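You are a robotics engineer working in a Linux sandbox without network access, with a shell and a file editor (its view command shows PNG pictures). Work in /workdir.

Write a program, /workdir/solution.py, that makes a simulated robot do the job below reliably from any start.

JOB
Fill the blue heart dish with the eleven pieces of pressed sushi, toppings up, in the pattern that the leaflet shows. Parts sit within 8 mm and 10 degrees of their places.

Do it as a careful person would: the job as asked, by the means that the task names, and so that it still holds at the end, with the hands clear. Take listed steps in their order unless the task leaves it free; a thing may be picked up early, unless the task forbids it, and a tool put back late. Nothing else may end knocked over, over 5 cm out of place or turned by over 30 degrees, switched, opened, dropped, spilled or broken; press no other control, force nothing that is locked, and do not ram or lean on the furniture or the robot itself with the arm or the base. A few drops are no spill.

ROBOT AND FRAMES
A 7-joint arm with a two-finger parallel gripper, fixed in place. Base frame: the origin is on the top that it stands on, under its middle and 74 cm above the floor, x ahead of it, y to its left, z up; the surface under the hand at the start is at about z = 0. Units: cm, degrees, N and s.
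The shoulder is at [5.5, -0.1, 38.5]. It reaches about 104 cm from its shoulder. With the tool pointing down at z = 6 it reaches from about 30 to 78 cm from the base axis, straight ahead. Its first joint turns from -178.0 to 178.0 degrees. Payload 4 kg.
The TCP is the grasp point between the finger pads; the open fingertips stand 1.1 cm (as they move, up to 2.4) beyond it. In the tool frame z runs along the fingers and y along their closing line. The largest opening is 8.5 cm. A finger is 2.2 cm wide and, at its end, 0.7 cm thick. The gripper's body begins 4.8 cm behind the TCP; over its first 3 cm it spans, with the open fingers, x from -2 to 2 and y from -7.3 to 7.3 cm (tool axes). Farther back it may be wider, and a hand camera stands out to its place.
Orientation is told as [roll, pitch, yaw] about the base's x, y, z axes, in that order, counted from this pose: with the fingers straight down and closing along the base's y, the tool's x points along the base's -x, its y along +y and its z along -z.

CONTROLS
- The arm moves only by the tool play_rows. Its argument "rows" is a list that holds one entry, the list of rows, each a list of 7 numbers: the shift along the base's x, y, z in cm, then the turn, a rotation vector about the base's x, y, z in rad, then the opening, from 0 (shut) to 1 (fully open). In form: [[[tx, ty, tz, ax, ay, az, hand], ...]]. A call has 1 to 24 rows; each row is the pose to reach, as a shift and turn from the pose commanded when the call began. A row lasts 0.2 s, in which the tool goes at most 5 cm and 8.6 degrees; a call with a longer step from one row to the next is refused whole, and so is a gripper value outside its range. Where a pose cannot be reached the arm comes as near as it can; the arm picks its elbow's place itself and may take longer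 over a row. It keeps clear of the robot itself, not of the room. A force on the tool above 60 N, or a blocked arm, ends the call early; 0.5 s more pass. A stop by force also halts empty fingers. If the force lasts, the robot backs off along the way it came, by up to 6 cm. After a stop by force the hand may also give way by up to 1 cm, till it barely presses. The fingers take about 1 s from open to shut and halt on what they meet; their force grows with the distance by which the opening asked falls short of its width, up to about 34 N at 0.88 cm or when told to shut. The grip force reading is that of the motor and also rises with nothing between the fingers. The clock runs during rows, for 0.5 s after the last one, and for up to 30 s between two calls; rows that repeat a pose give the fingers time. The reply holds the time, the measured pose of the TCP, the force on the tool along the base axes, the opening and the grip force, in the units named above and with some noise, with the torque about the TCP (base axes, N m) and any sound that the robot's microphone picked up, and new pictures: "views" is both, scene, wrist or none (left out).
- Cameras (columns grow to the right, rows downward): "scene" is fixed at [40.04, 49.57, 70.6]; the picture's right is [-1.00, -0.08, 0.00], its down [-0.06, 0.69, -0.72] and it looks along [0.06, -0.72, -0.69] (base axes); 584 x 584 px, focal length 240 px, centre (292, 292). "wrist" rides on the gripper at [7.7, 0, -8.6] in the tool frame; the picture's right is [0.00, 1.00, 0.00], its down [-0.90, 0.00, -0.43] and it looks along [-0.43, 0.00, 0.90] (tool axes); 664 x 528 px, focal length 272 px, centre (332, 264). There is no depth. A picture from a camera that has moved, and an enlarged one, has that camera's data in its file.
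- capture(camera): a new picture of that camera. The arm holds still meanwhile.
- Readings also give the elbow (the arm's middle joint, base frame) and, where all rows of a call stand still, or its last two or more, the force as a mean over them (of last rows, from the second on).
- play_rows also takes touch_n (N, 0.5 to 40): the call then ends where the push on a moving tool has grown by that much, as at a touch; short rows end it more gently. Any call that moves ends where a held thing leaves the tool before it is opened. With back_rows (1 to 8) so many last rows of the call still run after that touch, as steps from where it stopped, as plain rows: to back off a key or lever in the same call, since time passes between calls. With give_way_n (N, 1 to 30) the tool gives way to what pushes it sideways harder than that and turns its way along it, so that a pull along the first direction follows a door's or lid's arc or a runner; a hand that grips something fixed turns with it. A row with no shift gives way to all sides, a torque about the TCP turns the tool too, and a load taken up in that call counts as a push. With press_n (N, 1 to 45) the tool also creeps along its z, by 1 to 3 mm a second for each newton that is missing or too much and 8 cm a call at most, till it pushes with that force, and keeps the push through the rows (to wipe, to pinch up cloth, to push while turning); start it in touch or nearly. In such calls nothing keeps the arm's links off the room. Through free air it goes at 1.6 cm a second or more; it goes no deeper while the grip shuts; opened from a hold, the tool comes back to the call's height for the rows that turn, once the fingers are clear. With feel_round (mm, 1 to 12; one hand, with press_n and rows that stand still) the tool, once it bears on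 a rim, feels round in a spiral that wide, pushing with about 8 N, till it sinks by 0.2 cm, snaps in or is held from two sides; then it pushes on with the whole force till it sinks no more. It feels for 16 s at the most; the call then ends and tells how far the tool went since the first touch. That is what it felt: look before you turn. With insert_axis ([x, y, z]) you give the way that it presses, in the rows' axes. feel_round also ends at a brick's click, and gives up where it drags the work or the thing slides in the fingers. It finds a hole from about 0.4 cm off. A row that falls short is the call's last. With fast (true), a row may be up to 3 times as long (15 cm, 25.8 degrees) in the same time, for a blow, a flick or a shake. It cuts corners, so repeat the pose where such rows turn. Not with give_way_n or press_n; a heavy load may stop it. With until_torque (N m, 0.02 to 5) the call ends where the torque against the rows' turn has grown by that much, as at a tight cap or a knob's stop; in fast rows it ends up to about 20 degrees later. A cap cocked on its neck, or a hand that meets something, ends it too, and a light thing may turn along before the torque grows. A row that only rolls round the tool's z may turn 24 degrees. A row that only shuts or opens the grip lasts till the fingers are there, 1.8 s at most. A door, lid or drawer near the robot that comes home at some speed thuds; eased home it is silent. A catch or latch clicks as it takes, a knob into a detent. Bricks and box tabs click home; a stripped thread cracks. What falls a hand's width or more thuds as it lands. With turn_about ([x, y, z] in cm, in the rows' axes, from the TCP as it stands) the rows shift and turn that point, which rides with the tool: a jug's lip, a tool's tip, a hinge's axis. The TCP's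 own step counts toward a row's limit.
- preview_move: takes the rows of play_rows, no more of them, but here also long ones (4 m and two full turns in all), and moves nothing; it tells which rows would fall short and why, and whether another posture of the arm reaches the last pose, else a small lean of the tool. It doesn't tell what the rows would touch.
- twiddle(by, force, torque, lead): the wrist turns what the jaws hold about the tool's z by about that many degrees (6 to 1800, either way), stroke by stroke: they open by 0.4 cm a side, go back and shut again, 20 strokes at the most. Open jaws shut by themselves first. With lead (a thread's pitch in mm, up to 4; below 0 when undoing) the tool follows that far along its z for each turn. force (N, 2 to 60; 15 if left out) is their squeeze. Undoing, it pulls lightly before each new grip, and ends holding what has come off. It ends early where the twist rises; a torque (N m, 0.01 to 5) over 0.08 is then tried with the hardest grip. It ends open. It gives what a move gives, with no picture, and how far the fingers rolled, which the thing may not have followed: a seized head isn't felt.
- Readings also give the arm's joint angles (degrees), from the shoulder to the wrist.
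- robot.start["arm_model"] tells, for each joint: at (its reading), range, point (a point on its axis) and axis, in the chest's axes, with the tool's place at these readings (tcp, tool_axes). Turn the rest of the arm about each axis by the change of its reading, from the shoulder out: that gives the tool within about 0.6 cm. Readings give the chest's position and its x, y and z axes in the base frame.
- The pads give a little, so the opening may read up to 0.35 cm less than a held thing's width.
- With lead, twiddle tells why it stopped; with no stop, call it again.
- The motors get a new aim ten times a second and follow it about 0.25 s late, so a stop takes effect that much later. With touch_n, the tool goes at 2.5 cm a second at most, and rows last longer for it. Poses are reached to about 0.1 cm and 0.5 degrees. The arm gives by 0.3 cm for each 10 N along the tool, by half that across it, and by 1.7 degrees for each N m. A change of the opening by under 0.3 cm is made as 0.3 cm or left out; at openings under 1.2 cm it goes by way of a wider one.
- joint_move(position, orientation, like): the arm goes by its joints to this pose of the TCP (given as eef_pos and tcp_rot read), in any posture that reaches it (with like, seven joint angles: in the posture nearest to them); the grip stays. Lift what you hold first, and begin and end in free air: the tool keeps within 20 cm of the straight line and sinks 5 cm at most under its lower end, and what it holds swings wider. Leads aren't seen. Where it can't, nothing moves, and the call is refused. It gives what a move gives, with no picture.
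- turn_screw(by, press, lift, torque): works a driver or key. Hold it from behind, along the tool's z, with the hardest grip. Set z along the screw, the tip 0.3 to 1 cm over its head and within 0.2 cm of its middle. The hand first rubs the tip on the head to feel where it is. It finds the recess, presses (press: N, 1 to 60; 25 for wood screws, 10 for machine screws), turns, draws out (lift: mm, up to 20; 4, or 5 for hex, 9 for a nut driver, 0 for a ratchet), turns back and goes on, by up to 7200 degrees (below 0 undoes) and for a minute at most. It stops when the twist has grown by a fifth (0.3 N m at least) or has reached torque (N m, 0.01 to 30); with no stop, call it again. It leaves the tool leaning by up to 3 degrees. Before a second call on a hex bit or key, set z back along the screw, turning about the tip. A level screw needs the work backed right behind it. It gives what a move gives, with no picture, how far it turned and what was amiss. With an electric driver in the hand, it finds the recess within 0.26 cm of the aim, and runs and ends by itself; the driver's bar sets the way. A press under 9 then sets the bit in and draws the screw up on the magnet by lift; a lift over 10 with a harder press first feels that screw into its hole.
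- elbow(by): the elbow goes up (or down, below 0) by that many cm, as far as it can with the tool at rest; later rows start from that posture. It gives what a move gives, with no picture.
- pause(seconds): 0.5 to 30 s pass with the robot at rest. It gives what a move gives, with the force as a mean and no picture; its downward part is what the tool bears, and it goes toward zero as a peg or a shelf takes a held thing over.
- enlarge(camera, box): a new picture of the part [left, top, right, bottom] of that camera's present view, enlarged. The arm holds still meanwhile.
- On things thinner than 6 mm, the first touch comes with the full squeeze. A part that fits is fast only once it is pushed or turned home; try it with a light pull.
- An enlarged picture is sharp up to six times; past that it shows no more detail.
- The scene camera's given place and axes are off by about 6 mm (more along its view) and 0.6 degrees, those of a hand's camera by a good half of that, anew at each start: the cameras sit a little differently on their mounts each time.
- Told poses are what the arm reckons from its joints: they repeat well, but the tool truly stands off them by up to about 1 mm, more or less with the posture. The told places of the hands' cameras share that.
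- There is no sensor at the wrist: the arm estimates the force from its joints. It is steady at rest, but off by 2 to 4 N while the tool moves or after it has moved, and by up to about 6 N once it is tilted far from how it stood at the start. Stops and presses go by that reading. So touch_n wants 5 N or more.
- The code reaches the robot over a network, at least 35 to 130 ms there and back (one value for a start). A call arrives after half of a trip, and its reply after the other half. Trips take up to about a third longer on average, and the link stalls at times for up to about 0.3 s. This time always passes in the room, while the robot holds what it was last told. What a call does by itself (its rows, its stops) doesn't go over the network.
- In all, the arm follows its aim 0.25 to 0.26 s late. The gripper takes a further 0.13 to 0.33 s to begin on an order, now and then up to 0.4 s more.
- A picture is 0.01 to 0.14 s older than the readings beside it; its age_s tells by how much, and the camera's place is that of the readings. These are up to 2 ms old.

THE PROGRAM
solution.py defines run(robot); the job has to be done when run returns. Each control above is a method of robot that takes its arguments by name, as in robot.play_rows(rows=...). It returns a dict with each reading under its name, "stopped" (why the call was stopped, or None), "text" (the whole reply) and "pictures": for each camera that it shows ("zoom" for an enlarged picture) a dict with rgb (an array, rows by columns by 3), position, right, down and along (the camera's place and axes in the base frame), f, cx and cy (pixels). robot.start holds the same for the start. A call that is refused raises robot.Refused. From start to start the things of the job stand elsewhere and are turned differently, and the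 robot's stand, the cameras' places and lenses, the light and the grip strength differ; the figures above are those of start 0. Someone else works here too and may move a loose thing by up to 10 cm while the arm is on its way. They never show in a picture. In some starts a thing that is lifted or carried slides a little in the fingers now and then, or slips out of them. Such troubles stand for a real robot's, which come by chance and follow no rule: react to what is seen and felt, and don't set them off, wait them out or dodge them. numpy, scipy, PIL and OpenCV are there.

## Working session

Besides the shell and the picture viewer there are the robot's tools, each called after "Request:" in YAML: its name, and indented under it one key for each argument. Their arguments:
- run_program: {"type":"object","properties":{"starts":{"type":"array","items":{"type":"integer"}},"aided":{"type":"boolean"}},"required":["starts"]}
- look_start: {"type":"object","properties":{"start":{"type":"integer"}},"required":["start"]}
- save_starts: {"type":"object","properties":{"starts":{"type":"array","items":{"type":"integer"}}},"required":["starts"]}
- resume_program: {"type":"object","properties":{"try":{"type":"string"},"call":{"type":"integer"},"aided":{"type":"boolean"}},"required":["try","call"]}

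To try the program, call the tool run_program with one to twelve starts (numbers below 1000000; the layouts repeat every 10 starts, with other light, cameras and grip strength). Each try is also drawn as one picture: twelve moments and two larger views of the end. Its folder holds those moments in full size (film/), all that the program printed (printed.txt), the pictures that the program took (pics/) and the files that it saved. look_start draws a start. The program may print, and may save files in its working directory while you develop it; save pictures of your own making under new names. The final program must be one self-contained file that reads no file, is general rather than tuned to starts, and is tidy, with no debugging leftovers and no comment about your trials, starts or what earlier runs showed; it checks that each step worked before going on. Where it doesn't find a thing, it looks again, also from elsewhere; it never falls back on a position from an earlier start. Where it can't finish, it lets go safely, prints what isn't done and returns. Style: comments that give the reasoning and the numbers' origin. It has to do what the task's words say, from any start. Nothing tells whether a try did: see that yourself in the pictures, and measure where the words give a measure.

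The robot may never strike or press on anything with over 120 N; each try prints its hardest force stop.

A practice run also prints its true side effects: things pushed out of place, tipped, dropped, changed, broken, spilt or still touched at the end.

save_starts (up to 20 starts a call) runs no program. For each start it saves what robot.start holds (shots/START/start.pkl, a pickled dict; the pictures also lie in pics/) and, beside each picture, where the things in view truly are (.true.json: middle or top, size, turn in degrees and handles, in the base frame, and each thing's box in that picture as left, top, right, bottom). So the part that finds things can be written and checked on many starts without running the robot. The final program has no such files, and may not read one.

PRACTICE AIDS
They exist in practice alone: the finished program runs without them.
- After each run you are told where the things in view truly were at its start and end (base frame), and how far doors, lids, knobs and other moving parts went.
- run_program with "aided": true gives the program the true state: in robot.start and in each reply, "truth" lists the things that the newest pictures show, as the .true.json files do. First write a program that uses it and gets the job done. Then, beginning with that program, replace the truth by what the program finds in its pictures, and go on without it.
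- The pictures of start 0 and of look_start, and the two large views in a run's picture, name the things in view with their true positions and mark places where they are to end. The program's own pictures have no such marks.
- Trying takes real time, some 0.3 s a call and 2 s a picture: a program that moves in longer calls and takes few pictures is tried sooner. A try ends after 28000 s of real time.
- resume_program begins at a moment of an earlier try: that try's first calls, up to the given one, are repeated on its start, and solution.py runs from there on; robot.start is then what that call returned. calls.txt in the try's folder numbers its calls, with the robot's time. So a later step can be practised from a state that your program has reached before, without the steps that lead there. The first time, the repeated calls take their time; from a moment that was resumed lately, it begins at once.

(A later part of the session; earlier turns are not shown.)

```bash
cd /workdir && cat vision.py
```

```text
"""Fills the heart dish with the eleven pieces of sushi, in the leaflet's pattern and order.

All measuring is done with the wrist camera, whose true mount is first found from the dish. Each
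piece is measured just before it is picked, again in the hand over its slot, and once more after
it is let go. A piece that is not where it should be is searched for, pushed into the open if it
is hemmed in, stood up on a tray if it has fallen over, and fetched anew. Units are cm and degrees.
"""
from collections import namedtuple
from contextlib import suppress
from itertools import chain, combinations, product

import cv2
import numpy as np
from scipy.ndimage import gaussian_filter, gaussian_filter1d, maximum_filter
from scipy.optimize import least_squares, minimize
from scipy.spatial.distance import cdist
from scipy.spatial.transform import Rotation

# ---------------------------------------------------------------- the things

# Sizes of the pieces, the dish and the trays, all of which stand on the table at z = 0.
HEIGHT, SLAB, BEVEL = 2.3, 0.6, 0.12     # a piece, the topping on it, the topping's rounded top edge
OVERHANG = 0.1                           # by how much the topping stands proud of the rice all round
RIM_Z, FLOOR_Z, TRAY_Z = 2.1, 0.8, 0.4
SHAPE = dict(salmon="fan", tuna="fan", cucumber="bar", radish="square", egg="square", nori="square")
PERIOD = dict(fan=360, bar=180, square=90, dish=360)      # turn after which a shape looks the same

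# The toppings' hue (degrees), least saturation and range of brightness. The ranges are wide enough
# for warm and cold light; they only have to tell apart the toppings of one shape.
LOOKS = dict(tuna=(-30, 9, 0.15, 0.35, 1.0), salmon=(9, 55, 0.12, 0.5, 1.0), cucumber=(45, 130, 0.15, 0.2, 1.0),
             egg=(28, 70, 0.15, 0.52, 1.0), radish=(-95, -8, 0.08, 0.33, 1.0), nori=(20, 215, 0.0, 0.0, 0.52))
# Their colours in white light, which serve until a piece of the kind has been seen from close by.
PLAIN_RGB = dict(tuna=(0.82, 0.4, 0.42), salmon=(0.93, 0.62, 0.44), egg=(0.9, 0.78, 0.4), cucumber=(0.52, 0.68, 0.33),
                 radish=(0.8, 0.56, 0.75), nori=(0.2, 0.2, 0.18), rice=(0.75, 0.6, 0.58))
RANDOM = np.random.default_rng(0)


def unit(deg):
    return np.stack([np.cos(np.radians(deg)), np.sin(np.radians(deg))], -1)


def wrap(deg, period=360):
    return (deg + period / 2) % period - period / 2


def turn(v, deg):
    c, s = unit(deg)
    return np.asarray(v, float) @ np.array([[c, s], [-s, c]])


def flat(xy, z, yaw):
    """A pose is x, y, z of a thing's top face, its yaw, and its tilts about the base's x and y."""
    return np.array([xy[0], xy[1], z, yaw, 0.0, 0.0])


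def tilt(pose):
    return np.hypot(pose[4], pose[5])


def place(points, pose):
    """Points of a thing (z = 0 on its top face) in the base frame."""
    local = np.c_[turn(points[:, :2], pose[3]), points[:, 2]]
    return pose[:3] + Rotation.from_rotvec([pose[4], pose[5], 0], degrees=True).apply(local)


# Points along a top edge, their outward normals, and what sort of edge each lies on.
Outline = namedtuple("Outline", "points normals sort")
FREE, SUNK, RIM, SEAM = range(4)  # a piece in the open or between others, the dish, topping on rice


def trace(line, step, sort):
    """Even samples along a closed counter-clockwise line."""
    line = np.vstack([line, line[:1]])
    way = np.r_[0, np.cumsum(np.linalg.norm(np.diff(line, axis=0), axis=1))]
    at = np.linspace(0, way[-1], int(way[-1] / step), endpoint=False)
    points = np.stack([np.interp(at, way, line[:, 0]), np.interp(at, way, line[:, 1]), 0 * at], 1)
    along = np.roll(points, -1, 0) - np.roll(points, 1, 0)
    normals = np.cross(along / np.linalg.norm(along, axis=1, keepdims=True), [0, 0, 1])
    return Outline(points, normals, np.full(len(at), sort))


def rounded(core):
    """A piece is a convex core grown by its corner radius, 0.49."""
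    out = unit(np.arange(0.5, 360))
    return trace(core[np.argmax(out @ core.T, 1)] + 0.49 * out, 0.15, FREE)


# The heart is a 9.9 square (3 x 3 cells of 3.3) with half discs on its +x and +y sides. Its frame
# sits in the square's middle. The rim's outer edge runs 0.57 outside of that figure.
CELL, LOBE = 3.3, 4.95
LOBE_EDGE = [LOBE, 0] + (LOBE + 0.57) * unit(np.linspace(-90, 84.2, 90))
CORNERS = np.array([[1, 1], [-1, 1], [-1, -1], [1, -1]])
OUTLINE = dict(
    square=rounded(CORNERS * [1.05, 1.05]),      # 3.1 x 3.1
    bar=rounded(CORNERS * [2.7, 1.05]),          # 6.4 x 3.1
    # A quarter disc in a 4.7 box, the apex towards -x, -y.
    fan=rounded(np.vstack([[-1.85, -1.85], -2.45 + 4.35 * unit(np.linspace(7.9, 82.1, 40))])),
    dish=trace(np.vstack([[-LOBE - 0.57] * 2, LOBE_EDGE, LOBE_EDGE[::-1, ::-1]]), 0.25, RIM))


def sunk(shape):
    return OUTLINE[shape]._replace(sort=OUTLINE[shape].sort * 0 + SUNK)


def depth_in(shape, pose, xy):
    """How far points lie inside a piece's footprint; below 0 outside of it."""
    points, normals, _ = OUTLINE[shape]
    local = turn(xy - pose[:2], -pose[3])
    return np.min((points * normals).sum(1) - local @ normals[:, :2].T, -1)


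# Points all over a piece, their outward normals times the area each stands for, and which are rice.
Skin = namedtuple("Skin", "points areas rice")


def skin(shape):
    points, normals, _ = (part[::3] for part in OUTLINE[shape])          # 0.45 apart
    grid = np.array(list(product(np.arange(-7, 8) * 0.44, repeat=2)))
    face = np.pad(grid[depth_in(shape, np.zeros(6), grid) > 0.1], ((0, 0), (0, 1)))
    parts = [(face - [0, 0, z], 0 * face + [0, 0, way * 0.44 ** 2]) for z, way in ((0, 1), (HEIGHT, -1))]
    levels = np.r_[0, SLAB / 2, np.linspace(SLAB, HEIGHT, 5)]
    parts += [(points - [0, 0, (a + b) / 2], normals * 0.45 * (b - a)) for a, b in zip(levels, levels[1:])]
    points, areas = map(np.vstack, zip(*parts))
    return Skin(points, areas, points[:, 2] < -SLAB)


SKIN = {shape: skin(shape) for shape in ("fan", "bar", "square")}


# ---------------------------------------------------------------- seeing

CAMERA_AT = np.array([7.7, 0.0, -8.6])           # the wrist camera and its axes in the tool frame
CAMERA_AXES = np.array([[0, 1, 0], [-0.903, 0, -0.43], [-0.43, 0, 0.903]])
PAD_HALF = 1.1                                   # half a finger's width


def fingertip(gap):
    """How far the tips stand beyond the TCP: they swing on 5.67 cm links, 1.1 when fully open."""
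    return np.sqrt(5.67 ** 2 - (gap / 2 - 0.55) ** 2) - 3.22


def lookup(image, pixels):
    return cv2.remap(image, pixels.astype(np.float32), None, cv2.INTER_LINEAR, borderMode=cv2.BORDER_REPLICATE)


def edge_field(image):
    """Each edge as a vector at twice the angle of its normal, and of about one length whatever its
    contrast. Summed along an outline, edges on it add up, and stripes and grain cancel out."""
    gx, gy = (np.atleast_3d(cv2.Sobel(image, -1, k, 1 - k)) / 8 for k in (1, 0))
    field = np.stack([(gx * gx - gy * gy).sum(2), 2 * (gx * gy).sum(2)], -1)
    return field / (np.linalg.norm(field, axis=2, keepdims=True) + 2.5 ** 2)     # less is the camera's noise


class View:
    """A wrist picture. mount is the camera's shift (cm) and turn (degrees) from its told place."""

    def __init__(self, picture, mount, gap):
        self.rgb = np.asarray(picture["rgb"], np.float32) / 255
        self.lab = cv2.cvtColor(self.rgb, cv2.COLOR_RGB2Lab)
        self.f, self.centre = picture["f"], np.array([picture["cx"], picture["cy"]]) - 0.5
        self.eye = np.array(picture["position"], float)
        self.axes = np.array([picture["right"], picture["down"], picture["along"]])
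        self.mount, self.gap = mount, gap

    def project(self, points, mount=None):
        mount = self.mount if mount is None else mount
        q = (points - self.eye) @ self.axes.T - mount[:3]
        q = q + np.cross(np.radians(mount[3:]), q)
        return self.centre + self.f * q[..., :2] / np.maximum(q[..., 2:], 1e-3)

    def rays(self, pixels):
        q = np.c_[(pixels - self.centre) / self.f, np.ones(len(pixels))]
        return (q - np.cross(np.radians(self.mount[3:]), q)) @ self.axes

    def scale(self, point):
        """Pixels per cm at a point."""
        return self.f / max((point - self.eye) @ self.axes[2], 1)

    def inside(self, pixels):
        return ((pixels > 1) & (pixels < np.array(self.rgb.shape[1::-1]) - 2)).all(-1)

    def shows(self, points, blockers=()):
        """Which points are in the picture, and behind neither the gripper nor a (shape, pose)."""
        seen = self.inside(self.project(points))
        eye = CAMERA_AT + self.mount[:3] @ CAMERA_AXES
        ray = CAMERA_AT + (points - self.eye) @ self.axes.T @ CAMERA_AXES - eye
        for x in (PAD_HALF, 0, -PAD_HALF):       # where the ray passes the fingers
            share = (x - eye[0]) / np.minimum(ray[..., 0], -1e-6)
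            beside = np.abs(eye[1] + share * ray[..., 1]) - self.gap / 2
            back = fingertip(self.gap) + 0.1 - (eye[2] + share * ray[..., 2])
            finger = (beside > 0.1) & (back > 0) & (beside < 1.0 + 0.9 * back)
            seen &= (share > 1) | ~(finger | (back > 5))
        for shape, pose in blockers:
            for z in pose[2] - np.array([BEVEL, HEIGHT / 2, HEIGHT]):
                share = (self.eye[2] - z) / (self.eye[2] - points[..., 2:])
                passing = self.eye[:2] + share * (points[..., :2] - self.eye[:2])
                seen &= (share[..., 0] > 0.99) | (depth_in(shape, pose, passing) < -0.05)
        return seen

    def coloured_like(self, kind, pose, burnt=False):
        """Whether the top at a pose has that topping's colour; with burnt, an overexposed one passes."""
        points = OUTLINE[SHAPE[kind]].points
        middle = points.mean(0)
        inner = np.vstack([middle + k * (points - middle) for k in (0.3, 0.55, 0.8)])
        rgb = lookup(self.rgb, self.project(place(inner, pose))[None])[0]
        whiteness = rgb.min(1)           # glare has the lamp's hue, so only the quarter with the least of it counts
        mean = rgb[whiteness <= np.percentile(whiteness, 25)].mean(0)
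        hue, saturation, value = cv2.cvtColor(mean[None, None], cv2.COLOR_RGB2HSV)[0, 0]
        low, high, least, darkest, brightest = LOOKS[kind]
        hue_fits = (hue - low) % 360 <= high - low or (kind == "nori" and saturation < 0.08)
        return darkest <= value <= brightest and (hue_fits and saturation >= least or burnt and value > 0.97)

    def samples(self, shape, pose):
        """The colours that a piece shows: those of its topping and those of its rice."""
        points, areas, rice = SKIN[shape]
        at = place(points, pose)
        out, ray = place(points + areas, pose) - at, self.eye - at
        facing = (out * ray).sum(1) > 0.25 * np.linalg.norm(out, axis=1) * np.linalg.norm(ray, axis=1)
        rgb = lookup(self.rgb, self.project(at)[None])[0]
        return [rgb[facing & self.shows(at) & (rice == part)] for part in (False, True)]

    def search(self, shape, middle, half, z, least=0.4):
        """Scores and poses within half of middle where the shape's outline shows at height z, the best
        first. The picture is redrawn as seen from straight above, and the outline slid over it."""
        points, normals, _ = OUTLINE[shape]
        cell, step = (0.22, 3) if shape == "dish" else (0.16 if half < 20 else 0.2, 6)
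        r = int(np.linalg.norm(points, axis=1).max() / cell) + 1
        ticks = np.arange(-int(half / cell) - r, int(half / cell) + r + 1) * cell
        grid = np.stack([*np.meshgrid(middle[0] + ticks, middle[1] + ticks), np.full((len(ticks),) * 2, z)], -1)
        blur = max(0.5, 0.5 * cell * self.f / (self.eye[2] - z))
        top = lookup(cv2.GaussianBlur(self.lab, (0, 0), blur), self.project(grid))
        if shape == "dish":
            top = 2 * np.clip(6 - top[..., 2], 0, 22)            # blueness alone
        field = cv2.GaussianBlur(edge_field(top) * self.shows(grid)[..., None], (0, 0), 0.8)
        yaws, scores = np.arange(0, PERIOD[shape], step), []
        for yaw in yaws:
            stamp = np.zeros((2 * r + 1, 2 * r + 1, 2), np.float32)
            cols, rows = (np.round(turn(points[:, :2], yaw) / cell).astype(int) + r).T
            angles = np.degrees(np.arctan2(normals[:, 1], normals[:, 0])) + yaw
            np.add.at(stamp, (rows, cols), unit(2 * angles) / len(points))
            scores.append(cv2.matchTemplate(field, stamp, cv2.TM_CCORR))
        best, which = np.max(scores, 0), np.argmax(scores, 0)
        peaks = np.argwhere((best == maximum_filter(best, 9)) & (best > least))
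        peaks = sorted(peaks, key=lambda p: -best[p[0], p[1]])
        return [(best[i, j], flat(grid[i + r, j + r], z, yaws[which[i, j]])) for i, j in peaks]


ACROSS = np.arange(-100, 101) * 0.01             # offsets at which an edge is sought


class Edges:
    """The edges that a view shows near an outline, as a strength at each offset from each point."""

    def __init__(self, view, outline, pose, blockers):
        points, normals, sort = outline
        top = place(points, pose)
        up = place(points + [0, 0, 1], pose) - top
        facing = ((place(points + normals, pose) - top) * (view.eye - top)).sum(1)
        facing /= np.maximum((up * (view.eye - top)).sum(1), 1e-3)
        # Where a side face is turned to the camera, the colour ends at the foot of that face: for a
        # piece at the seam with the rice, for the dish in its own shadow, which is of no use.
        sort = np.where((sort == FREE) & (facing > 0), SEAM, sort)
        points = points - np.outer(np.choose(sort, [BEVEL, BEVEL, 0, SLAB]), [0, 0, 1])
        seen = view.shows(place(points, pose), blockers) & ((sort != RIM) | (facing < 0.03))
        self.view, self.points = view, points[seen]
        self.dbg = np.nonzero(seen)[0], sort[seen]
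        self.strength = np.zeros((seen.sum(), len(ACROSS)))
        self.at = view.project(place(self.points, pose))
        along = view.project(place(self.points + 0.01 * np.cross([0, 0, 1], normals[seen]), pose)) - self.at
        along /= np.linalg.norm(along, axis=1, keepdims=True)
        self.across = turn(along, 90)
        self.scale = view.scale(pose[:3])
        if not seen.any():
            return
        grid = self.at[:, None] + self.scale * ACROSS[:, None] * self.across[:, None]
        profile = np.mean([lookup(view.lab, grid + self.scale * k * along[:, None])
                           for k in np.linspace(-0.06, 0.06, 5)], 0)
        blur = max(0.025, 0.8 / self.scale) / 0.01
        profile = np.dstack([profile, np.linalg.norm(profile[..., 1:], axis=2)])
        light, red, yellow, chroma = np.moveaxis(gaussian_filter1d(profile, blur, axis=1, order=1) * blur, 2, 0)
        # Any change of colour may be a piece's edge. But rice is paler than each topping, and at the
        # rim blue gives way to the table's yellow: that tells these edges from others beside them.
        change = np.sqrt(light ** 2 + red ** 2 + yellow ** 2)
        slope = np.choose(sort[seen][:, None], [change, change, 2 * yellow, 0.4 * light - 0.7 * chroma]).clip(0)
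        peak = (slope == maximum_filter(slope, (1, 5))) & view.inside(grid)
        self.strength = peak * slope ** 2 / (slope ** 2 + 2.0 ** 2)          # grain stays under 2 Lab units

    def offsets(self, pose, mount=None):
        return ((self.view.project(place(self.points, pose), mount) - self.at) * self.across).sum(1) / self.scale

    def support(self, pose):
        """The share of the outline that has an edge right on it. A scrap of outline proves little."""
        near = match(self.strength, self.offsets(pose), max(0.06, 1.3 / self.scale))[2]
        return near.sum() / max(len(near), 40)


def match(strength, offsets, width):
    """For each point: the offset of the edge within about width of it, its weight, and its nearness."""
    weight = strength * np.exp(-0.5 * ((ACROSS - offsets[:, None]) / width) ** 2)
    total = weight.sum(1)
    return weight @ ACROSS / (total + 1e-9), total / (total + 0.15), weight.max(1, initial=0)


GUESSES = RANDOM.uniform(-2, 2, (4000, 6))


def snap(views, outline, pose, spread, blockers=()):
    """Fits an outline to the edges in the views; returns its pose and its median support in them.

    spread says how far the pose may be off: one figure for each entry, or rows of directions.
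    Guesses within twice that pick the right edges, and least squares on those edges does the rest."""
    free = np.diag(spread)[np.nonzero(spread)[0]] if np.ndim(spread) == 1 else np.asarray(spread)
    moved = np.zeros(len(free))
    for widths in ((0.1, 0.08, 0.06, 0.05, 0.04, 0.04), (0.05, 0.04, 0.04)):
        sets = [Edges(view, outline, pose, blockers) for view in views]
        slopes = np.vstack([np.stack([e.offsets(pose + 0.01 * d) / 0.01 for d in free], 1) for e in sets])
        strength = np.vstack([e.strength for e in sets])
        if len(strength) < 10:
            return pose, 0.0
        starts = np.zeros((1, len(free)))
        if not moved.any():
            wide = gaussian_filter1d(maximum_filter(strength, (1, 11)), 5, axis=1)
            guesses = GUESSES[:, :len(free)]
            cells = np.clip(np.round(guesses @ slopes.T / 0.01).astype(int) + len(ACROSS) // 2, 0, len(ACROSS) - 1)
            merit = wide[np.arange(len(wide)), cells].mean(1) - 0.004 * (guesses ** 2).sum(1)
            starts = guesses[np.argsort(-merit)[:6]]
        results = []
        for x in starts:
            for width in widths:
                target, weight, near = match(strength, slopes @ x, width)
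                weighted = slopes.T * weight / (4 * width) ** 2      # neighbouring points share their errors
                x = np.linalg.solve(np.eye(len(x)) + weighted @ slopes, weighted @ target - moved)
            results.append((near.mean() - 0.004 * x @ x, x))
        x = max(results, key=lambda result: result[0])[1]
        pose, moved = pose + x @ free, moved + x
    return pose, np.median([e.support(pose) for e in sets])


def fit_mount(views, dish):
    """The camera mount and the dish's pose that make all views of the dish agree, and the worst misfit."""
    found = []
    for view in views:
        for _, start in view.search("dish", dish[:2], 1.5, RIM_Z)[:1]:
            own, support = snap([view], OUTLINE["dish"], start, [0.25, 0.25, 0.5, 1.5, 0.3, 0.3])
            edges = Edges(view, OUTLINE["dish"], own, ())
            target, weight, _ = match(edges.strength, edges.offsets(own), 0.04)
            if support > 0.7 and len(weight) > 80:
                found.append((edges, target, np.sqrt(weight / weight.sum())))

    def misfits(x, chosen):
        return [(e.offsets(flat(x, RIM_Z, x[2]), x[3:]) - target) * weight for e, target, weight in chosen]

    def fit(chosen):
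        # A view is good to some 0.015 cm; the mount is off by some 0.4 cm and 0.4 degrees.
        x = least_squares(lambda x: np.concatenate([m / 0.015 for m in misfits(x, chosen)] + [x[3:] / 0.4]),
                          np.r_[dish[[0, 1, 3]], np.zeros(6)]).x
        return x[3:], flat(x, RIM_Z, x[2]), max(map(np.linalg.norm, misfits(x, chosen)))

    # Glare on the rim can spoil a view, so one may be left out; but all of them count if they agree.
    fits = [fit(chosen) for count in (len(views), len(views) - 1) for chosen in combinations(found, count)]
    return min(fits, key=lambda result: max(result[2], 0.03), default=(None, None, np.inf))


def find_leaflet(views):
    """The leaflet's plane (a normal towards the robot, and its offset) from print that two views share, or None."""
    sift, features, points = cv2.SIFT_create(), [], []
    for view in views:
        keys, marks = sift.detectAndCompute((view.lab[..., 0] * 2.55).astype(np.uint8), None)
        if len(keys) > 1:
            features.append((view.eye + view.mount[:3] @ view.axes, view.rays(cv2.KeyPoint_convert(keys)), marks))
    for (eye, rays, marks), (eye2, rays2, marks2) in combinations(features, 2):
        for best, second in cv2.BFMatcher().knnMatch(marks, marks2, k=2):
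            if best.distance < 0.75 * second.distance:
                pair = np.c_[rays[best.queryIdx], -rays2[best.trainIdx]]
                way, miss = np.linalg.lstsq(pair, eye2 - eye, rcond=None)[:2]
                point = eye + way[0] * pair[:, 0]
                if miss.sum() < 0.2 ** 2 and 5 < point[2] < 28:          # the rays meet, above the food
                    points.append(point)
    plane, most = None, 12
    for _ in range(300 if len(points) > most else 0):
        a, b, c = RANDOM.choice(points, 3, replace=False)
        normal = np.cross(b - a, c - a)
        normal *= np.sign(-normal[:2] @ a[:2]) / (np.linalg.norm(normal) + 1e-9)
        count = (np.abs((points - a) @ normal) < 0.4).sum()
        if count > most and 0.2 < normal[2] < 0.7:       # it leans back by some 30 degrees
            plane, most = (normal, normal @ a), count
    return plane


# ---------------------------------------------------------------- finding a fallen piece

# A fallen piece may lie any way up, so it is found by its colours and not by its top's outline.

def cells(lab):
    return tuple(np.moveaxis(((lab + [0, 64, 64]) / [8, 2, 2]).astype(int).clip(0, 79), -1, 0))


def frequencies(lab):
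    counts = np.zeros((13, 80, 80))
    np.add.at(counts, cells(lab), 1 / max(len(lab), 1))
    return gaussian_filter(counts, 0.8, mode="nearest")


def palette(samples):
    """How often each colour may show on a surface that showed these: deeper or paler, in other shade and glare."""
    rgb = RANDOM.choice(np.vstack(samples), 20000).clip(0, 1)
    depth, shade, glare = (RANDOM.uniform(*span, (len(rgb), 1)) for span in ((-0.65, 0.7), (-0.5, 0.5), (0, 0.68)))
    rgb = np.clip(rgb ** np.exp(depth) * np.exp(shade + RANDOM.normal(0, 0.01, rgb.shape)), 0, 1)
    rgb += (1 - rgb) * glare ** 2
    return frequencies(cv2.cvtColor(rgb.astype(np.float32)[None], cv2.COLOR_RGB2Lab)[0])


def graininess(view, scale):
    """From 0 to 1: whether the brightness changes in all directions, as on rice and not on stripes.
    Even overexposed rice changes by 0.2 of its brightness per cm, and toppings by under 0.12."""
    light = cv2.GaussianBlur(view.lab[..., 0], (0, 0), 0.035 * scale)
    gx, gy = (cv2.Sobel(light, -1, k, 1 - k) / 8 * scale for k in (1, 0))
    xx, yy, xy, mean = (cv2.GaussianBlur(m, (0, 0), 0.2 * scale) for m in (gx * gx, gy * gy, gx * gy, light + 10))
    least = ((xx + yy) / 2 - np.hypot((xx - yy) / 2, xy)) / (0.15 * mean) ** 2
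    return least ** 2 / (least ** 2 + 1)


def evidence(view, palettes, kind, known, centre, around):
    """For each pixel, from -1 to 1: whether it is the sought piece's topping, and whether its rice.

    Against that speak the known pieces' own colours where those stand, and the colours of the
    background, which is all that lies further than around from the centre."""
    scale = view.scale(centre)
    lab, grainy = cv2.GaussianBlur(view.lab, (0, 0), 0.04 * scale), graininess(view, scale)
    colour, blank = cells(lab), np.zeros(lab.shape[:2], np.uint8)
    top, rice, other = palettes[kind][colour], palettes["rice"][colour] * grainy, np.zeros(blank.shape)
    apart = cv2.circle(blank.copy(), view.project(centre).astype(int).tolist(), int(around * scale), 1, -1) == 0
    for neighbour, pose in known:
        pixels = view.project(place(1.08 * SKIN[SHAPE[neighbour]].points + [0, 0, 0.1], pose))
        if view.inside(pixels).any():
            mask = cv2.fillConvexPoly(blank.copy(), cv2.convexHull(pixels.astype(np.int32)), 1) > 0
            other = np.maximum(other, mask * np.maximum(rice, palettes[neighbour][colour]))
            apart &= ~mask
    other += frequencies(lab[apart][::3])[colour] * (1 - 0.7 * grainy) + 2e-5        # no colour is impossible
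    return (np.dstack([top - other, rice - other]) / (top + rice + other)[..., None]).astype(np.float32)


def cover(view, shown, shape, tops, frames, thin):
    """For many poses (top's middle, axes as rows): how much of a piece's mean silhouette lies on evidence for it."""
    points, areas, rice = (part[::thin] for part in SKIN[shape])
    shown, ray = lookup(shown, view.project(tops[:, None] + points @ frames)), view.eye - tops
    facing = np.einsum("pij,pj->pi", frames, ray / np.linalg.norm(ray, axis=1, keepdims=True)) @ areas.T
    silhouette = np.linalg.norm(areas, axis=1).sum() / 4
    return (facing.clip(0) * np.where(rice, shown[..., 1], shown[..., 0])).sum(1) / silhouette


def contour(view, field, shape, tops, frames):
    """For many poses: how much of a piece's silhouette and seam lies on edges."""
    points, normals, _ = (part[::3] for part in OUTLINE[shape])
    foot = points - OVERHANG * normals - [0, 0, HEIGHT - BEVEL]
    rings = np.vstack([points - [0, 0, BEVEL], points - [0, 0, SLAB], foot])
    ahead = rings + 0.01 * np.tile(np.cross([0, 0, 1], normals), (3, 1))
    at, ahead = (view.project(tops[:, None] + line @ frames) for line in (rings, ahead))
    along = (ahead - at) @ [1, 1j] / (0.01 * view.scale(tops.mean(0)))
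    ray = np.einsum("pij,pj->pi", frames, view.eye - tops)
    side, top = ray @ normals.T > 0, ray[:, 2:] > 0              # which faces are turned to the camera
    agreement = -(lookup(field, at) @ [1, -1j] * along ** 2).real / np.abs(along).clip(1e-6)
    return (agreement * np.hstack([side != top, side, side == top])).sum(1) / len(points)


def locate(views, maps, shape, centre):
    """The pose near centre in which a piece best fits all views, and how well it covers their evidence:
    0.6 or more for a true pose, about 0 for a false one.

    Random poses are bred in ever smaller steps, and the best survive. The colours find the piece;
    the edges, which are sharper but mislead from afar, have their say in the later rounds."""
    points, scales = SKIN[shape].points, [view.scale(centre) for view in views]
    middle = points.mean(0)
    fields = [edge_field(cv2.GaussianBlur(view.lab, (0, 0), 0.04 * scale) * np.float32(scale / 10))
              for view, scale in zip(views, scales)]

    def blurred(images, cm):
        return [cv2.GaussianBlur(image, (0, 0), cm * scale) for image, scale in zip(images, scales)]

    def merit(centres, turns, soft, sharp=()):
        frames = turns.as_matrix().transpose(0, 2, 1)
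        tops, thin = centres - middle @ frames, 3 if len(centres) > 600 else 1
        total = sum(cover(view, shown, shape, tops, frames, thin) for view, shown in zip(views, soft))
        total += sum(contour(view, field, shape, tops, frames) for view, field in zip(views, sharp))
        lowest = tops[:, 2] + (frames[..., 2] @ points.T).min(1)
        return total / len(views) + lowest.clip(max=0)           # nothing lies in the table

    centres = centre + RANDOM.uniform(-1, 1, (6000, 3)) * [2.5, 2.5, 1.7]
    turns = Rotation.from_quat(RANDOM.normal(size=(6000, 4)))
    for keep, step in zip((80, 60, 40, 30, 20, 12, 8, 6, 4, 3, 2, 1), np.geomspace(0.6, 0.04, 12)):
        soft, sharp = blurred(maps, max(0.12, step / 2)), blurred(fields, max(0.05, step / 2)) if keep <= 20 else ()
        best = np.argsort(-merit(centres, turns, soft, sharp))[:keep]
        for _ in range(3):
            parents = np.repeat(best, 40)
            change = RANDOM.normal(0, step, (len(parents), 6)) * RANDOM.random((len(parents), 1))
            change[::40] = 0             # each parent stays in the running
            centres = centres[parents] + change[:, :3]
            turns = Rotation.from_rotvec(change[:, 3:] / 1.2) * turns[parents]
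            best = merit(centres, turns, soft, sharp).reshape(keep, 40).argmax(1) + 40 * np.arange(keep)
        centres, turns = centres[best], turns[best]
    up = turns[0].apply([0, 0, 1])
    axis, angle = np.array([-up[1], up[0], 0]) / np.hypot(up[0], up[1]), np.degrees(np.arccos(up[2]))
    yaw = (Rotation.from_rotvec(-angle * axis, degrees=True) * turns[0]).as_rotvec(degrees=True)[2]
    # The tilt is good to 9 degrees, so a piece that near to lying on its side or topping is taken to do so.
    angle = next((rest for rest in (90, 180) if abs(angle - rest) < 10), angle)
    pose = np.r_[0, 0, 0, yaw, angle * axis[:2]]
    pose[:3] = centres[0] - place(middle[None], pose)[0]
    return pose, merit(centres, turns, soft)[0]
```

```bash
cd /workdir && sed -n 1,470p job.py
```

```text
# ---------------------------------------------------------------- moving

# A tool pose is x, y, z of the TCP; the heading of the camera's side; the pitch about the closing
# line, which leans the wrist towards that heading; and the roll, which is that line's own slope.
FULL_GAP = 8.5
AXIS = np.array([6.0, 0.0])      # where the first joint's axis meets the table
WRIST_BACK, WRIST_LEAST = 31.0, 24.8     # the wrist lies this far behind the TCP, and folds no nearer to AXIS
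HIGH = 32.0                      # a TCP this high clears the leaflet (26.5)
FELT = 0.35                      # a motor force from which on the jaws hold something; empty they read 0.1 N


class GiveUp(Exception):
    """The job cannot go on."""


def azimuth(xy):
    return np.degrees(np.arctan2(xy[1] - AXIS[1], xy[0] - AXIS[0]))


def tool_axes(tool):
    return Rotation.from_euler("ZXY", tool[[3, 5, 4]], degrees=True).as_matrix() * [1, -1, -1]


def wrist_from_axis(tool):
    return tool[:2] - WRIST_BACK * tool_axes(tool)[:2, 2] - AXIS


def shifted(tool, x, y, z):
    return tool + [x, y, z, 0, 0, 0]


def at_height(tool, z):
    return shifted(tool, 0, 0, z - tool[2])


def in_reach(tool):
    """The pose, moved outwards as far as the wrist needs it."""
    wrist = wrist_from_axis(tool)
    return shifted(tool, *(wrist * max(0, WRIST_LEAST / np.linalg.norm(wrist) - 1)), 0)


def upright(tool, z):
    return in_reach(np.array([*tool[:2], z, tool[3], 0, 0]))


def drawn_back(tool, rise):
    """The pose moved back along the fingers until it is that much higher; more steeply if they lie flat."""
    along = tool_axes(tool)[:, 2]
    return shifted(tool, *(along[:2] * rise / min(along[2], -0.7)), rise)


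def within(xy, centre, radius):
    """The nearest place that is at most radius from the centre."""
    return centre + (xy - centre) * radius / max(radius, np.linalg.norm(xy - centre))


def between(start, goal, step, turn_step):
    """Even steps from one pose to another, the last of which is the goal."""
    count = int(max(np.linalg.norm((goal - start)[:3]) / step, np.abs(goal - start)[3:].sum() / turn_step)) + 1
    return np.linspace(start, goal, count + 1)[1:]


class Arm:
    """Keeps track of the commanded pose, since rows count from that and not from the measured one."""

    def __init__(self, robot):
        self.robot, self.reply = robot, robot.start
        self.gap, self.mount = FULL_GAP, np.zeros(6)
        # The last joint tells how the hand is wound up, which the orientation alone does not.
        self.tool = np.array([0, 0, 0, azimuth(robot.start["eef_pos"]) + robot.start["joint angles"][6], 0, 0])
        self.take_measured_pose()

    def take_measured_pose(self):
        axes = Rotation.from_euler("xyz", self.reply["tcp_rot"], degrees=True).as_matrix() * [-1, -1, 1]
        heading, roll, pitch = Rotation.from_matrix(axes).as_euler("ZXY", degrees=True)
        self.tool = np.array([*self.reply["eef_pos"], self.tool[3] + wrap(heading - self.tool[3]), pitch, roll])

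    def path(self, goals, step, turn_step):
        """One call's poses on the way through the goals, each with the number of goals passed by then."""
        path, last = [], self.tool
        for number, goal in enumerate(goals):
            for via in [*map(in_reach, between(last, goal, step, turn_step)[:-1]), goal]:
                path += [(tool, number) for tool in between(last, via, step + 0.4, turn_step)]
                last = via
            path[-1] = goal, number + 1
        return path[:24]

    def rows(self, path, gap):
        rows, before = [], np.zeros(3)
        for tool, _ in path:
            spin = Rotation.from_matrix(tool_axes(tool) @ tool_axes(self.tool).T).as_rotvec()
            if np.linalg.norm(spin - before) > np.pi:    # past half a turn the vector would flip
                spin *= 1 - 2 * np.pi / np.linalg.norm(spin)
            rows.append([*(tool[:3] - self.tool[:3]), *spin, gap / FULL_GAP])
            before = spin
        return [rows]

    def reaches(self, goals, gap):
        """Whether the arm can go through these poses without meeting its limits or its own stand."""
        try:
            return "would fall short" not in self.robot.preview_move(rows=self.rows(self.path(goals, 20, 60), gap))
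        except self.robot.Refused:
            return False

    def mind_elbow(self):
        """Left to itself the elbow wanders sideways, towards the walls; in free air it is put back on top."""
        aside = turn(self.reply["elbow"][:2] - AXIS, -azimuth(AXIS + wrist_from_axis(self.tool)))[1]
        if abs(aside) > 12 and self.tool[2] > 6:
            self.robot.elbow(by=25)

    def mind_posture(self):
        """Where the shoulder or the wrist is almost straight, it may come out of that flipped by half a turn,
        which leaves the joints no room to turn. This flips it back; the hand swings out by some 10 cm."""
        if max(abs(self.reply["joint angles"][k]) for k in (2, 4)) > 90:
            turned = Rotation.from_matrix(tool_axes(self.tool) * [-1, 1, -1]).as_euler("xyz", degrees=True)
            plain = [azimuth(self.tool), 25, 0, 130, 0, 25, self.tool[3] - azimuth(self.tool)]
            with suppress(self.robot.Refused):
                self.reply = self.robot.joint_move(position=list(self.tool[:3]), orientation=list(turned), like=plain)
                self.take_measured_pose()

    def go(self, *goals, gap=None, step=4.0, **options):
        """Moves through the goals, step cm a row. False if it does not get there."""
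        self.gap = self.gap if gap is None else gap
        goals, stops = list(goals), 0
        while goals and stops < 6:
            path = self.path(goals, step, 8.4)
            self.reply = self.robot.play_rows(rows=self.rows(path, self.gap), **options)
            stopped = self.reply["stopped"]
            if not stopped and np.linalg.norm(self.reply["eef_pos"] - path[-1][0][:3]) < 0.5:
                self.tool, goals = path[-1][0], goals[path[-1][1]:]
                self.mind_elbow()
                continue
            self.take_measured_pose()
            # With so light a grip a reported loss may be none; the next picture decides.
            if stopped and "left the tool" not in str(stopped):
                return False
            reached = min(path, key=lambda p: np.linalg.norm(p[0] - self.tool))[1]
            goals, stops = goals[min(reached, len(goals) - 1):], stops + 1
            if not stopped and self.tool[2] > 6:         # fell short at the robot's own stand: go round it
                goals.insert(0, shifted(self.tool, *(1.5 * unit(azimuth(self.tool))), 0))
        return not goals

    def travel(self, goal, z, **options):
        """Goes to the goal, or as near as the arm reaches, no lower than z: up, across, then down."""
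        z = max(z, min(self.tool[2], goal[2]))
        ways = [at_height(self.tool, z)] * int(self.tool[2] < z) + [at_height(goal, z)] * int(goal[2] < z)
        for _ in range(2):
            if self.go(*ways, goal, **options) or not self.reply["stopped"]:
                return
            ways = [upright(self.tool, z + 3), at_height(goal, z + 3)]
        raise GiveUp(f"the arm is stopped on its way ({self.reply['stopped']})")

    def feels(self):
        """Whether the jaws press on something, by a mean of the motor's force, which is noisy."""
        replies = [self.reply] + [self.robot.pause(seconds=0.5) for _ in range(2)]
        return np.mean([reply["grasp_force"] for reply in replies]) > FELT

    def look(self, point=None, half=0.0):
        """The wrist picture: all of it, or enlarged to half cm around a point."""
        if point is None:
            return View(self.robot.capture(camera="wrist")["pictures"]["wrist"], self.mount, self.gap)
        lens = self.robot.start["pictures"]["wrist"]
        size = np.array(lens["rgb"].shape[1::-1])
        q = CAMERA_AXES @ ((point - self.tool[:3]) @ tool_axes(self.tool) - CAMERA_AT)
        radius = np.minimum(lens["f"] * half / max(q[2], 1) * size / size[1], size / 2)
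        middle = np.clip([lens["cx"], lens["cy"]] + lens["f"] * q[:2] / max(q[2], 1), radius, size - radius)
        box = [int(v) for v in (*(middle - radius), *(middle + radius))]
        return View(self.robot.enlarge(camera="wrist", box=box)["pictures"]["zoom"], self.mount, self.gap)

    def hand(self):
        """1 if the camera is swung to the left of the arm, else -1."""
        return 1 if self.tool[3] > azimuth(self.tool) else -1

    def over(self, xy, z, swing=None):
        """A pose from which the camera looks down on xy. It sees 19 degrees ahead of straight down and
        35 back to the fingers, so it stands 8 ahead. swing is its heading from the radial one."""
        if swing is None:
            swing = np.clip(self.tool[3] - azimuth(self.tool), -100, 100)
        heading = azimuth(xy) + swing
        back = CAMERA_AT[0] - (z - CAMERA_AT[2] - RIM_Z) * np.tan(np.radians(8))
        return in_reach(np.array([*(xy - back * unit(heading)), z, heading, 0, 0]))


# ---------------------------------------------------------------- planning

# The leaflet's pattern in the dish's frame, in its order: four fans, two bars, five squares.
Slot = namedtuple("Slot", "kind xy yaw")
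FAN = LOBE / 2 - 0.025           # a fan's middle from the lobe's: half its box and a 0.1 joint
SLOTS = [Slot("salmon", (LOBE + FAN, -FAN), -90), Slot("salmon", (-FAN, LOBE + FAN), 90),
         Slot("tuna", (LOBE + FAN, FAN), 0), Slot("tuna", (FAN, LOBE + FAN), 0),
         Slot("cucumber", (CELL / 2, -CELL), 0), Slot("cucumber", (-CELL, CELL / 2), 90),
         Slot("radish", (-CELL, -CELL), 0), Slot("nori", (0, 0), 0),
         Slot("egg", (CELL, 0), 0), Slot("egg", (0, CELL), 0), Slot("radish", (CELL, CELL), 0)]
TOP_Z = FLOOR_Z + HEIGHT
WALL = LOBE + 0.29               # the rim's inner edge from a lobe's middle

# Where a shape is gripped, its width there, and the headings that close on it so. A fan is taken
# from its apex to the middle of its arc, for its weight lies on that line.
Hold = namedtuple("Hold", "at width sides")
HOLD = dict(fan=Hold((-0.61, -0.61), 4.5, (135, -45)), bar=Hold((0, 0), 3.1, (0, 180)),
            square=Hold((0, 0), 3.1, (0, 90, 180, 270)))
# All lines along which a fallen piece can be gripped: a point, the direction, the width, a cost.
# Taken by an end of its arc, a fan hangs lopsided and tends to swing out: a last resort.
LINES = dict(fan=[((-0.61, -0.61), (1, 1, 0), 4.5, 0), ((-0.3, -0.3), (0, 0, 1), HEIGHT, 15),
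                  ((0, 0), (1, -1, 0), 6.25, 70), ((0, -1.3), (1, 0, 0), 4.7, 70), ((-1.3, 0), (0, 1, 0), 4.7, 70)],
             bar=[((0, 0), (0, 1, 0), 3.1, 0), ((0, 0), (1, 0, 0), 6.4, 5), ((0, 0), (0, 0, 1), HEIGHT, 15)],
             square=[((0, 0), (0, 1, 0), 3.1, 0), ((0, 0), (1, 0, 0), 3.1, 0), ((0, 0), (0, 0, 1), HEIGHT, 15)])
# Closed further than 1 mm under a thing's width the jaws may press with 20 N, and rice dents from
# 7 N on. 1 mm gives about 1 N, under which a heavy piece creeps down a little while it is carried.
SQUEEZE = 0.1
PLAY = 1.0                       # the jaws open this much wider than the piece
CARRY_TIPS = TOP_Z + HEIGHT + 0.3        # even a piece hanging from the very tips clears the others
# Points of the gripper's body, of its wider base and of the camera, in the tool frame.
BODY = np.array([*product((-2, 0, 2), (-7.3, -4.5, 0, 4.5, 7.3), [-4.8]), *product([-4.5], (-2, 2), (-10, -14)),
                 (10, -1.5, -7.5), (10, 1.5, -7.5)])
# The pitches and rolls at which a fallen piece may be let go; beyond them the wrist or the camera
# comes near the table. Past -55 there is room only for a piece that stands tall.
LEANS = [(pitch, 0) for pitch in range(-80, 26, 5)] + [(0, -45), (0, 45)]
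NUDGE = 3.0                      # a push this long frees room for an open finger

Grasp = namedtuple("Grasp", "cost side pitch depth spin")
TOO_HARD = 40                    # a grasp's cost from which on it is not tried


def in_dish(dish, local):
    """A pose in the dish's frame, in the base frame."""
    return flat(dish[:2] + turn(local[:2], dish[3]), local[2], dish[3] + local[3])


def wall_room(xy):
    """How far points of the dish's frame lie inside its wall."""
    x, y = xy[..., 0], xy[..., 1]
    return np.maximum(*(np.minimum(a + WALL, WALL - np.hypot(np.maximum(a - LOBE, 0), b)) for a, b in ((x, y), (y, x))))


def best_place(number, filled):
    """The pose in the dish that shares a slot's spare room evenly between the wall, the pieces that
    are there and those still to come."""
    slot = SLOTS[number]
    points = turn(OUTLINE[SHAPE[slot.kind]].points[:, :2], slot.yaw)
    others = [(SHAPE[s.kind], filled.get(k, flat(s.xy, TOP_Z, s.yaw))) for k, s in enumerate(SLOTS) if k != number]

    def crowding(xy):
        gaps = [wall_room(xy + points).min()] + [-depth_in(shape, pose, xy + points).max() for shape, pose in others]
        return np.exp(-np.array(gaps) / 0.1).sum()

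    options = dict(initial_simplex=slot.xy + 0.1 * CORNERS[:3], xatol=0.005, fatol=1e-3)
    return flat(minimize(crowding, slot.xy, method="Nelder-Mead", options=options).x, TOP_Z, slot.yaw)


def tool_for(shape, pose, side, pitch, depth):
    """The tool pose that holds a level piece with the fingertips depth under its top."""
    middle = pose[:2] + turn(HOLD[shape].at, pose[3])
    heading = azimuth(middle) + wrap(pose[3] + side - azimuth(middle))
    under = middle - depth / 2 * np.tan(np.radians(pitch)) * unit(heading)
    tips = np.array([*under, pose[2] - depth, heading, pitch, 0])
    return shifted(tips, *(-tool_axes(tips)[:, 2] * fingertip(HOLD[shape].width)))


def dip(pitch):
    """How far a pitched fingertip's corner reaches under its middle."""
    return PAD_HALF * abs(np.sin(np.radians(pitch)))


def tilt_cost(shape, axes):
    """What it costs to let a piece go with its own axes (rows) so. Under 53 degrees it falls upright by
    itself. One that lies on its topping can only be brought onto its side in one go, and needs a second.
    It lags in the fingers and lands with a rock, so its middle has to pass well over its lowest edge."""
    angle = np.degrees(np.arccos(axes[2, 2].clip(-1, 1)))
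    if angle < 48:
        return 0.02 * angle ** 2
    points = SKIN[shape].points[:, :2]
    edge = ((points.mean(0) - points) @ axes[:2, 2]).max() / max(np.linalg.norm(axes[:2, 2]), 1e-6)
    past = 180 - angle - np.degrees(np.arctan2(edge, HEIGHT / 2))
    return 100 + 0.02 * max(0, angle - 90) ** 2 + 4 * np.clip(35 - past, 0, 30)


def poised(body, grip, xy, heading, lean):
    """The tool pose that holds a gripped piece over a tray at xy. It stays 0.5 clear, since the least
    touch would twist it out of so light a grip."""
    tool = np.array([0, 0, 0, heading, *lean])
    points = (body - grip[:3]) @ tool_axes(grip) @ tool_axes(tool).T
    return shifted(tool, *(xy - points.mean(0)[:2]), TRAY_Z + 0.5 - points[:, 2].min())


def hand_points(width):
    """Points of the hand, with those that the fingers sweep as they close to that width. A finger
    is 0.7 thick at its tip and thickens from there."""
    return np.vstack([BODY, [(x, y * (width / 2 + k * (PLAY / 2 + 0.8 + 0.6 * back)), fingertip(width) - back)
                             for x, y, k, back in product(np.linspace(-PAD_HALF, PAD_HALF, 4), (-1, 1),
                                                          (0, 0.33, 0.67, 1), (0, 0.6, 1.3, 2.5))]])


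# ---------------------------------------------------------------- the job

# Places to look round from (distance from AXIS, azimuth). The first five overlap so that all
# within easy reach is seen twice; the others serve when something is still missing.
FAR, ROAM = 50, 17               # further from AXIS, or from all food, the hand may come near a wall
STATIONS = [AXIS + r * unit(a) for r, angles in ((33, (-75, -50, -25, 0, 25)), (FAR, (35, 15, -5, -25, -50, -75)),
                                                 (33, (-100, -62, -37, -12, 12, 50, 75))) for a in angles]
# Places round a fallen piece that show it from above and some 25 degrees aslant from four sides:
# outwards, to the left, and the camera's swing.
RING = [(0, 20, 90), (18, 0, 90), (0, 0, 0), (-14, 0, -90), (0, -20, -90)]
SURE = 0.7                       # the support of a true outline; chance edges give less


class Job:
    def __init__(self, robot):
        self.arm = Arm(robot)
        self.dish = self.leaflet = None
        self.filled = {}                 # slot number: pose in the dish's frame
        self.loose = {kind: [] for kind in SHAPE}        # poses of the pieces still to be fetched
        self.strays = []                 # kinds and poses of those that cannot be fetched as they lie
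        self.trail = {kind: [] for kind in SHAPE}        # where the last piece of a kind was handled
        self.colours = {name: [rgb * RANDOM.lognormal(0, 0.06, (20, 3))] for name, rgb in PLAIN_RGB.items()}
        self.tray_places = []            # where the pieces stood at first
        self.home = None                 # the tool pose at which to set down the piece in the hand
        self.failures = 0                # attempts in a row that filled no slot
        self.hunts = {kind: 0 for kind in SHAPE}         # searches for a kind since it last filled a slot

    # -- what stands where

    def placed(self):
        return [(SLOTS[k].kind, in_dish(self.dish, local)) for k, local in self.filled.items()]

    def blockers(self):
        return [(SHAPE[kind], pose) for kind, pose in self.placed()]

    def known(self):
        return self.placed() + self.strays + [(kind, pose) for kind, poses in self.loose.items() for pose in poses]

    def is_taken(self, xy, margin):
        """Whether a place lies within margin of a known piece."""
        return any(depth_in(SHAPE[kind], pose, xy) > -margin for kind, pose in self.known())

    def dish_room(self, xy):
        return wall_room(turn(xy - self.dish[:2], -self.dish[3]))

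    def dish_middle(self):
        return place(np.array([[1.5, 1.5, 0]]), self.dish)[0]

    def nearest_food(self, xy):
        """Of the dish's place and those where the pieces stood at first, the nearest one."""
        places = [self.dish[:2], *self.tray_places]
        return places[cdist([xy], places).argmin()]

    def slot_pose(self, number, spin=0):
        return in_dish(self.dish, flat(SLOTS[number].xy, TOP_Z, SLOTS[number].yaw + spin))

    def wanted(self, kind):
        """The free slots for a kind of piece."""
        return [k for k, slot in enumerate(SLOTS) if slot.kind == kind and k not in self.filled]

    def missing(self):
        """The kinds that have more free slots than known loose pieces."""
        return [kind for kind in SHAPE if len(self.loose[kind]) < len(self.wanted(kind))]

    def ground(self, xy, but=None):
        """The height of the highest thing known to lie under each point, but for the piece at that pose."""
        room = self.dish_room(xy)
        height = np.select([room > 0.25, room > -0.6], [FLOOR_Z, RIM_Z], TRAY_Z)
        for kind, pose in self.known():
            if pose is but or np.linalg.norm(xy - pose[:2], axis=1).min() > 4.5:
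                continue
            if tilt(pose) == 0:
                height = np.maximum(height, pose[2] * (depth_in(SHAPE[kind], pose, xy) > -0.2))
            else:
                body = place(SKIN[SHAPE[kind]].points, pose)
                height = np.maximum(height, (body[:, 2] * (cdist(xy, body[:, :2]) < 0.4)).max(1))
        return height

    def learn_colours(self, view, kind, pose):
        for name, samples in zip((kind, "rice"), view.samples(SHAPE[kind], pose)):
            self.colours[name].append(samples)

    # -- looking round

    def stations(self, near=None):
        """Pictures from high up, one after another: the five main ones first, or those nearest a place."""
        arm, spots = self.arm, list(STATIONS)
        if near is not None:
            spots.sort(key=lambda xy: np.linalg.norm(xy - near))
        elif azimuth(arm.tool) > azimuth(spots[2]):
            spots[:5] = spots[4::-1]
        swing = 90 * arm.hand()          # the picture's long side lies radially
        for xy in spots:
            arm.travel(arm.over(xy, HIGH, swing), HIGH, gap=FULL_GAP, step=4.5)
            yield arm.look()

    def find_dish(self, near=None):
        """Looks round until two views agree on the dish, as they do not on its picture in the leaflet."""
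        views, sightings = [], []
        for view in self.stations(near):
            views.append(view)
            # A full dish shows little blue and scores only some 0.3, so its rim has to fit all the better.
            for score, start in view.search("dish", view.eye[:2], 22, RIM_Z, least=0.25)[:1]:
                if snap([view], OUTLINE["dish"], start, [0.25, 0.25, 0.5, 1.5, 0, 0])[1] > max(0.55, 1 - score):
                    sightings.append(start)
            for a, b in combinations(sightings[::-1], 2):
                if np.linalg.norm(a[:2] - b[:2]) < 2 and abs(wrap(a[3] - b[3])) < 10:
                    self.dish = a
                    return views
        raise GiveUp("the dish is not to be found")

    def calibrate(self):
        """Finds the camera's true mount from the dish, seen from two sides, two heights and aside."""
        arm = self.arm
        for _ in range(3):
            middle, hand, views = self.dish_middle(), arm.hand(), []
            for aside, z, swing in ((9, 28, 90), (-9, 28, 90), (0, 15, 90), (0, 17, 0), (0, 15, -90)):
                arm.travel(arm.over(middle[:2] + hand * aside * unit(azimuth(middle) + 90), z, hand * swing), z)
                views.append(arm.look(middle, 12))
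            mount, dish, misfit = fit_mount(views, self.dish)
            if misfit < 0.05:            # more means that the dish was moved meanwhile
                arm.mount[:], self.dish = mount, dish
                return
            self.find_dish(middle[:2])
        raise GiveUp("the views of the dish do not agree")

    def survey(self, views):
        """Looks round until each free slot has a piece. A piece counts once two views agree on it
        at a piece's height, which those printed on the upright leaflet never do."""
        sightings, seen = [], []
        for view in chain(views, self.stations()):
            seen.append(view)
            found = [(score, shape, pose) for shape in SKIN
                     for score, pose in view.search(shape, view.eye[:2], 33, TRAY_Z + HEIGHT, least=0.62)]
            found.sort(key=lambda f: -f[0])
            for rank, (_, shape, pose) in enumerate(found):
                if self.is_taken(pose[:2], 1) or self.dish_room(pose[:2]) > -1 \
                        or any(depth_in(s, p, pose[:2]) > -1 for _, s, p in found[:rank]):
                    continue
                for kind in [k for k in self.missing() if SHAPE[k] == shape and view.coloured_like(k, pose)]:
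                    if any(k == kind and np.linalg.norm(eye - view.eye) > 6 and np.linalg.norm((p - pose)[:2]) < 0.7
                           and abs(wrap(p[3] - pose[3], PERIOD[shape])) < 13 for k, p, eye in sightings):
                        self.loose[kind].append(pose)
                        self.tray_places.append(pose[:2])
                        break
                    sightings.append((kind, pose, view.eye))
            if not self.missing():
                break
        self.leaflet = find_leaflet(seen[:8])

    def look_at_dish(self, first_swing=None):
        """Measures the dish anew from above, and returns that view."""
        arm = self.arm
        for swing in (first_swing, -70, 70, 0):
            arm.travel(arm.over(self.dish_middle()[:2], 16, swing), 12)
            arm.mind_posture()
            view = arm.look(self.dish_middle(), 11.5)
            dish, support = snap([view], OUTLINE["dish"], self.dish, [0.25, 0.25, 0, 1.5, 0, 0], self.blockers())
            if support > 0.62:           # glare or a fallen piece may hide a third of the rim
                self.dish = dish
                return view
            self.find_dish(self.dish[:2])
        raise GiveUp("the dish does not show clearly")

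    def in_slot(self, number, pose):
        """A piece's pose in the dish's frame if it sits in that slot, with a margin on 8 mm and 10 degrees."""
        kind, xy, yaw = SLOTS[number]
        local = turn(pose[:2] - self.dish[:2], -self.dish[3])
        off = wrap(pose[3] - self.dish[3] - yaw, PERIOD[SHAPE[kind]])
        sits = np.linalg.norm(local - xy) < 0.65 and abs(off) < 8 and abs(pose[2] - TOP_Z) < 0.3 and tilt(pose) < 6
        return flat(local, TOP_Z, yaw + off) if sits else None

    def inspect(self, numbers):
        """Checks the pieces in these slots. Glare may hide one, so a doubt gets looks from other sides."""
        found, hand = {}, self.arm.hand()
```

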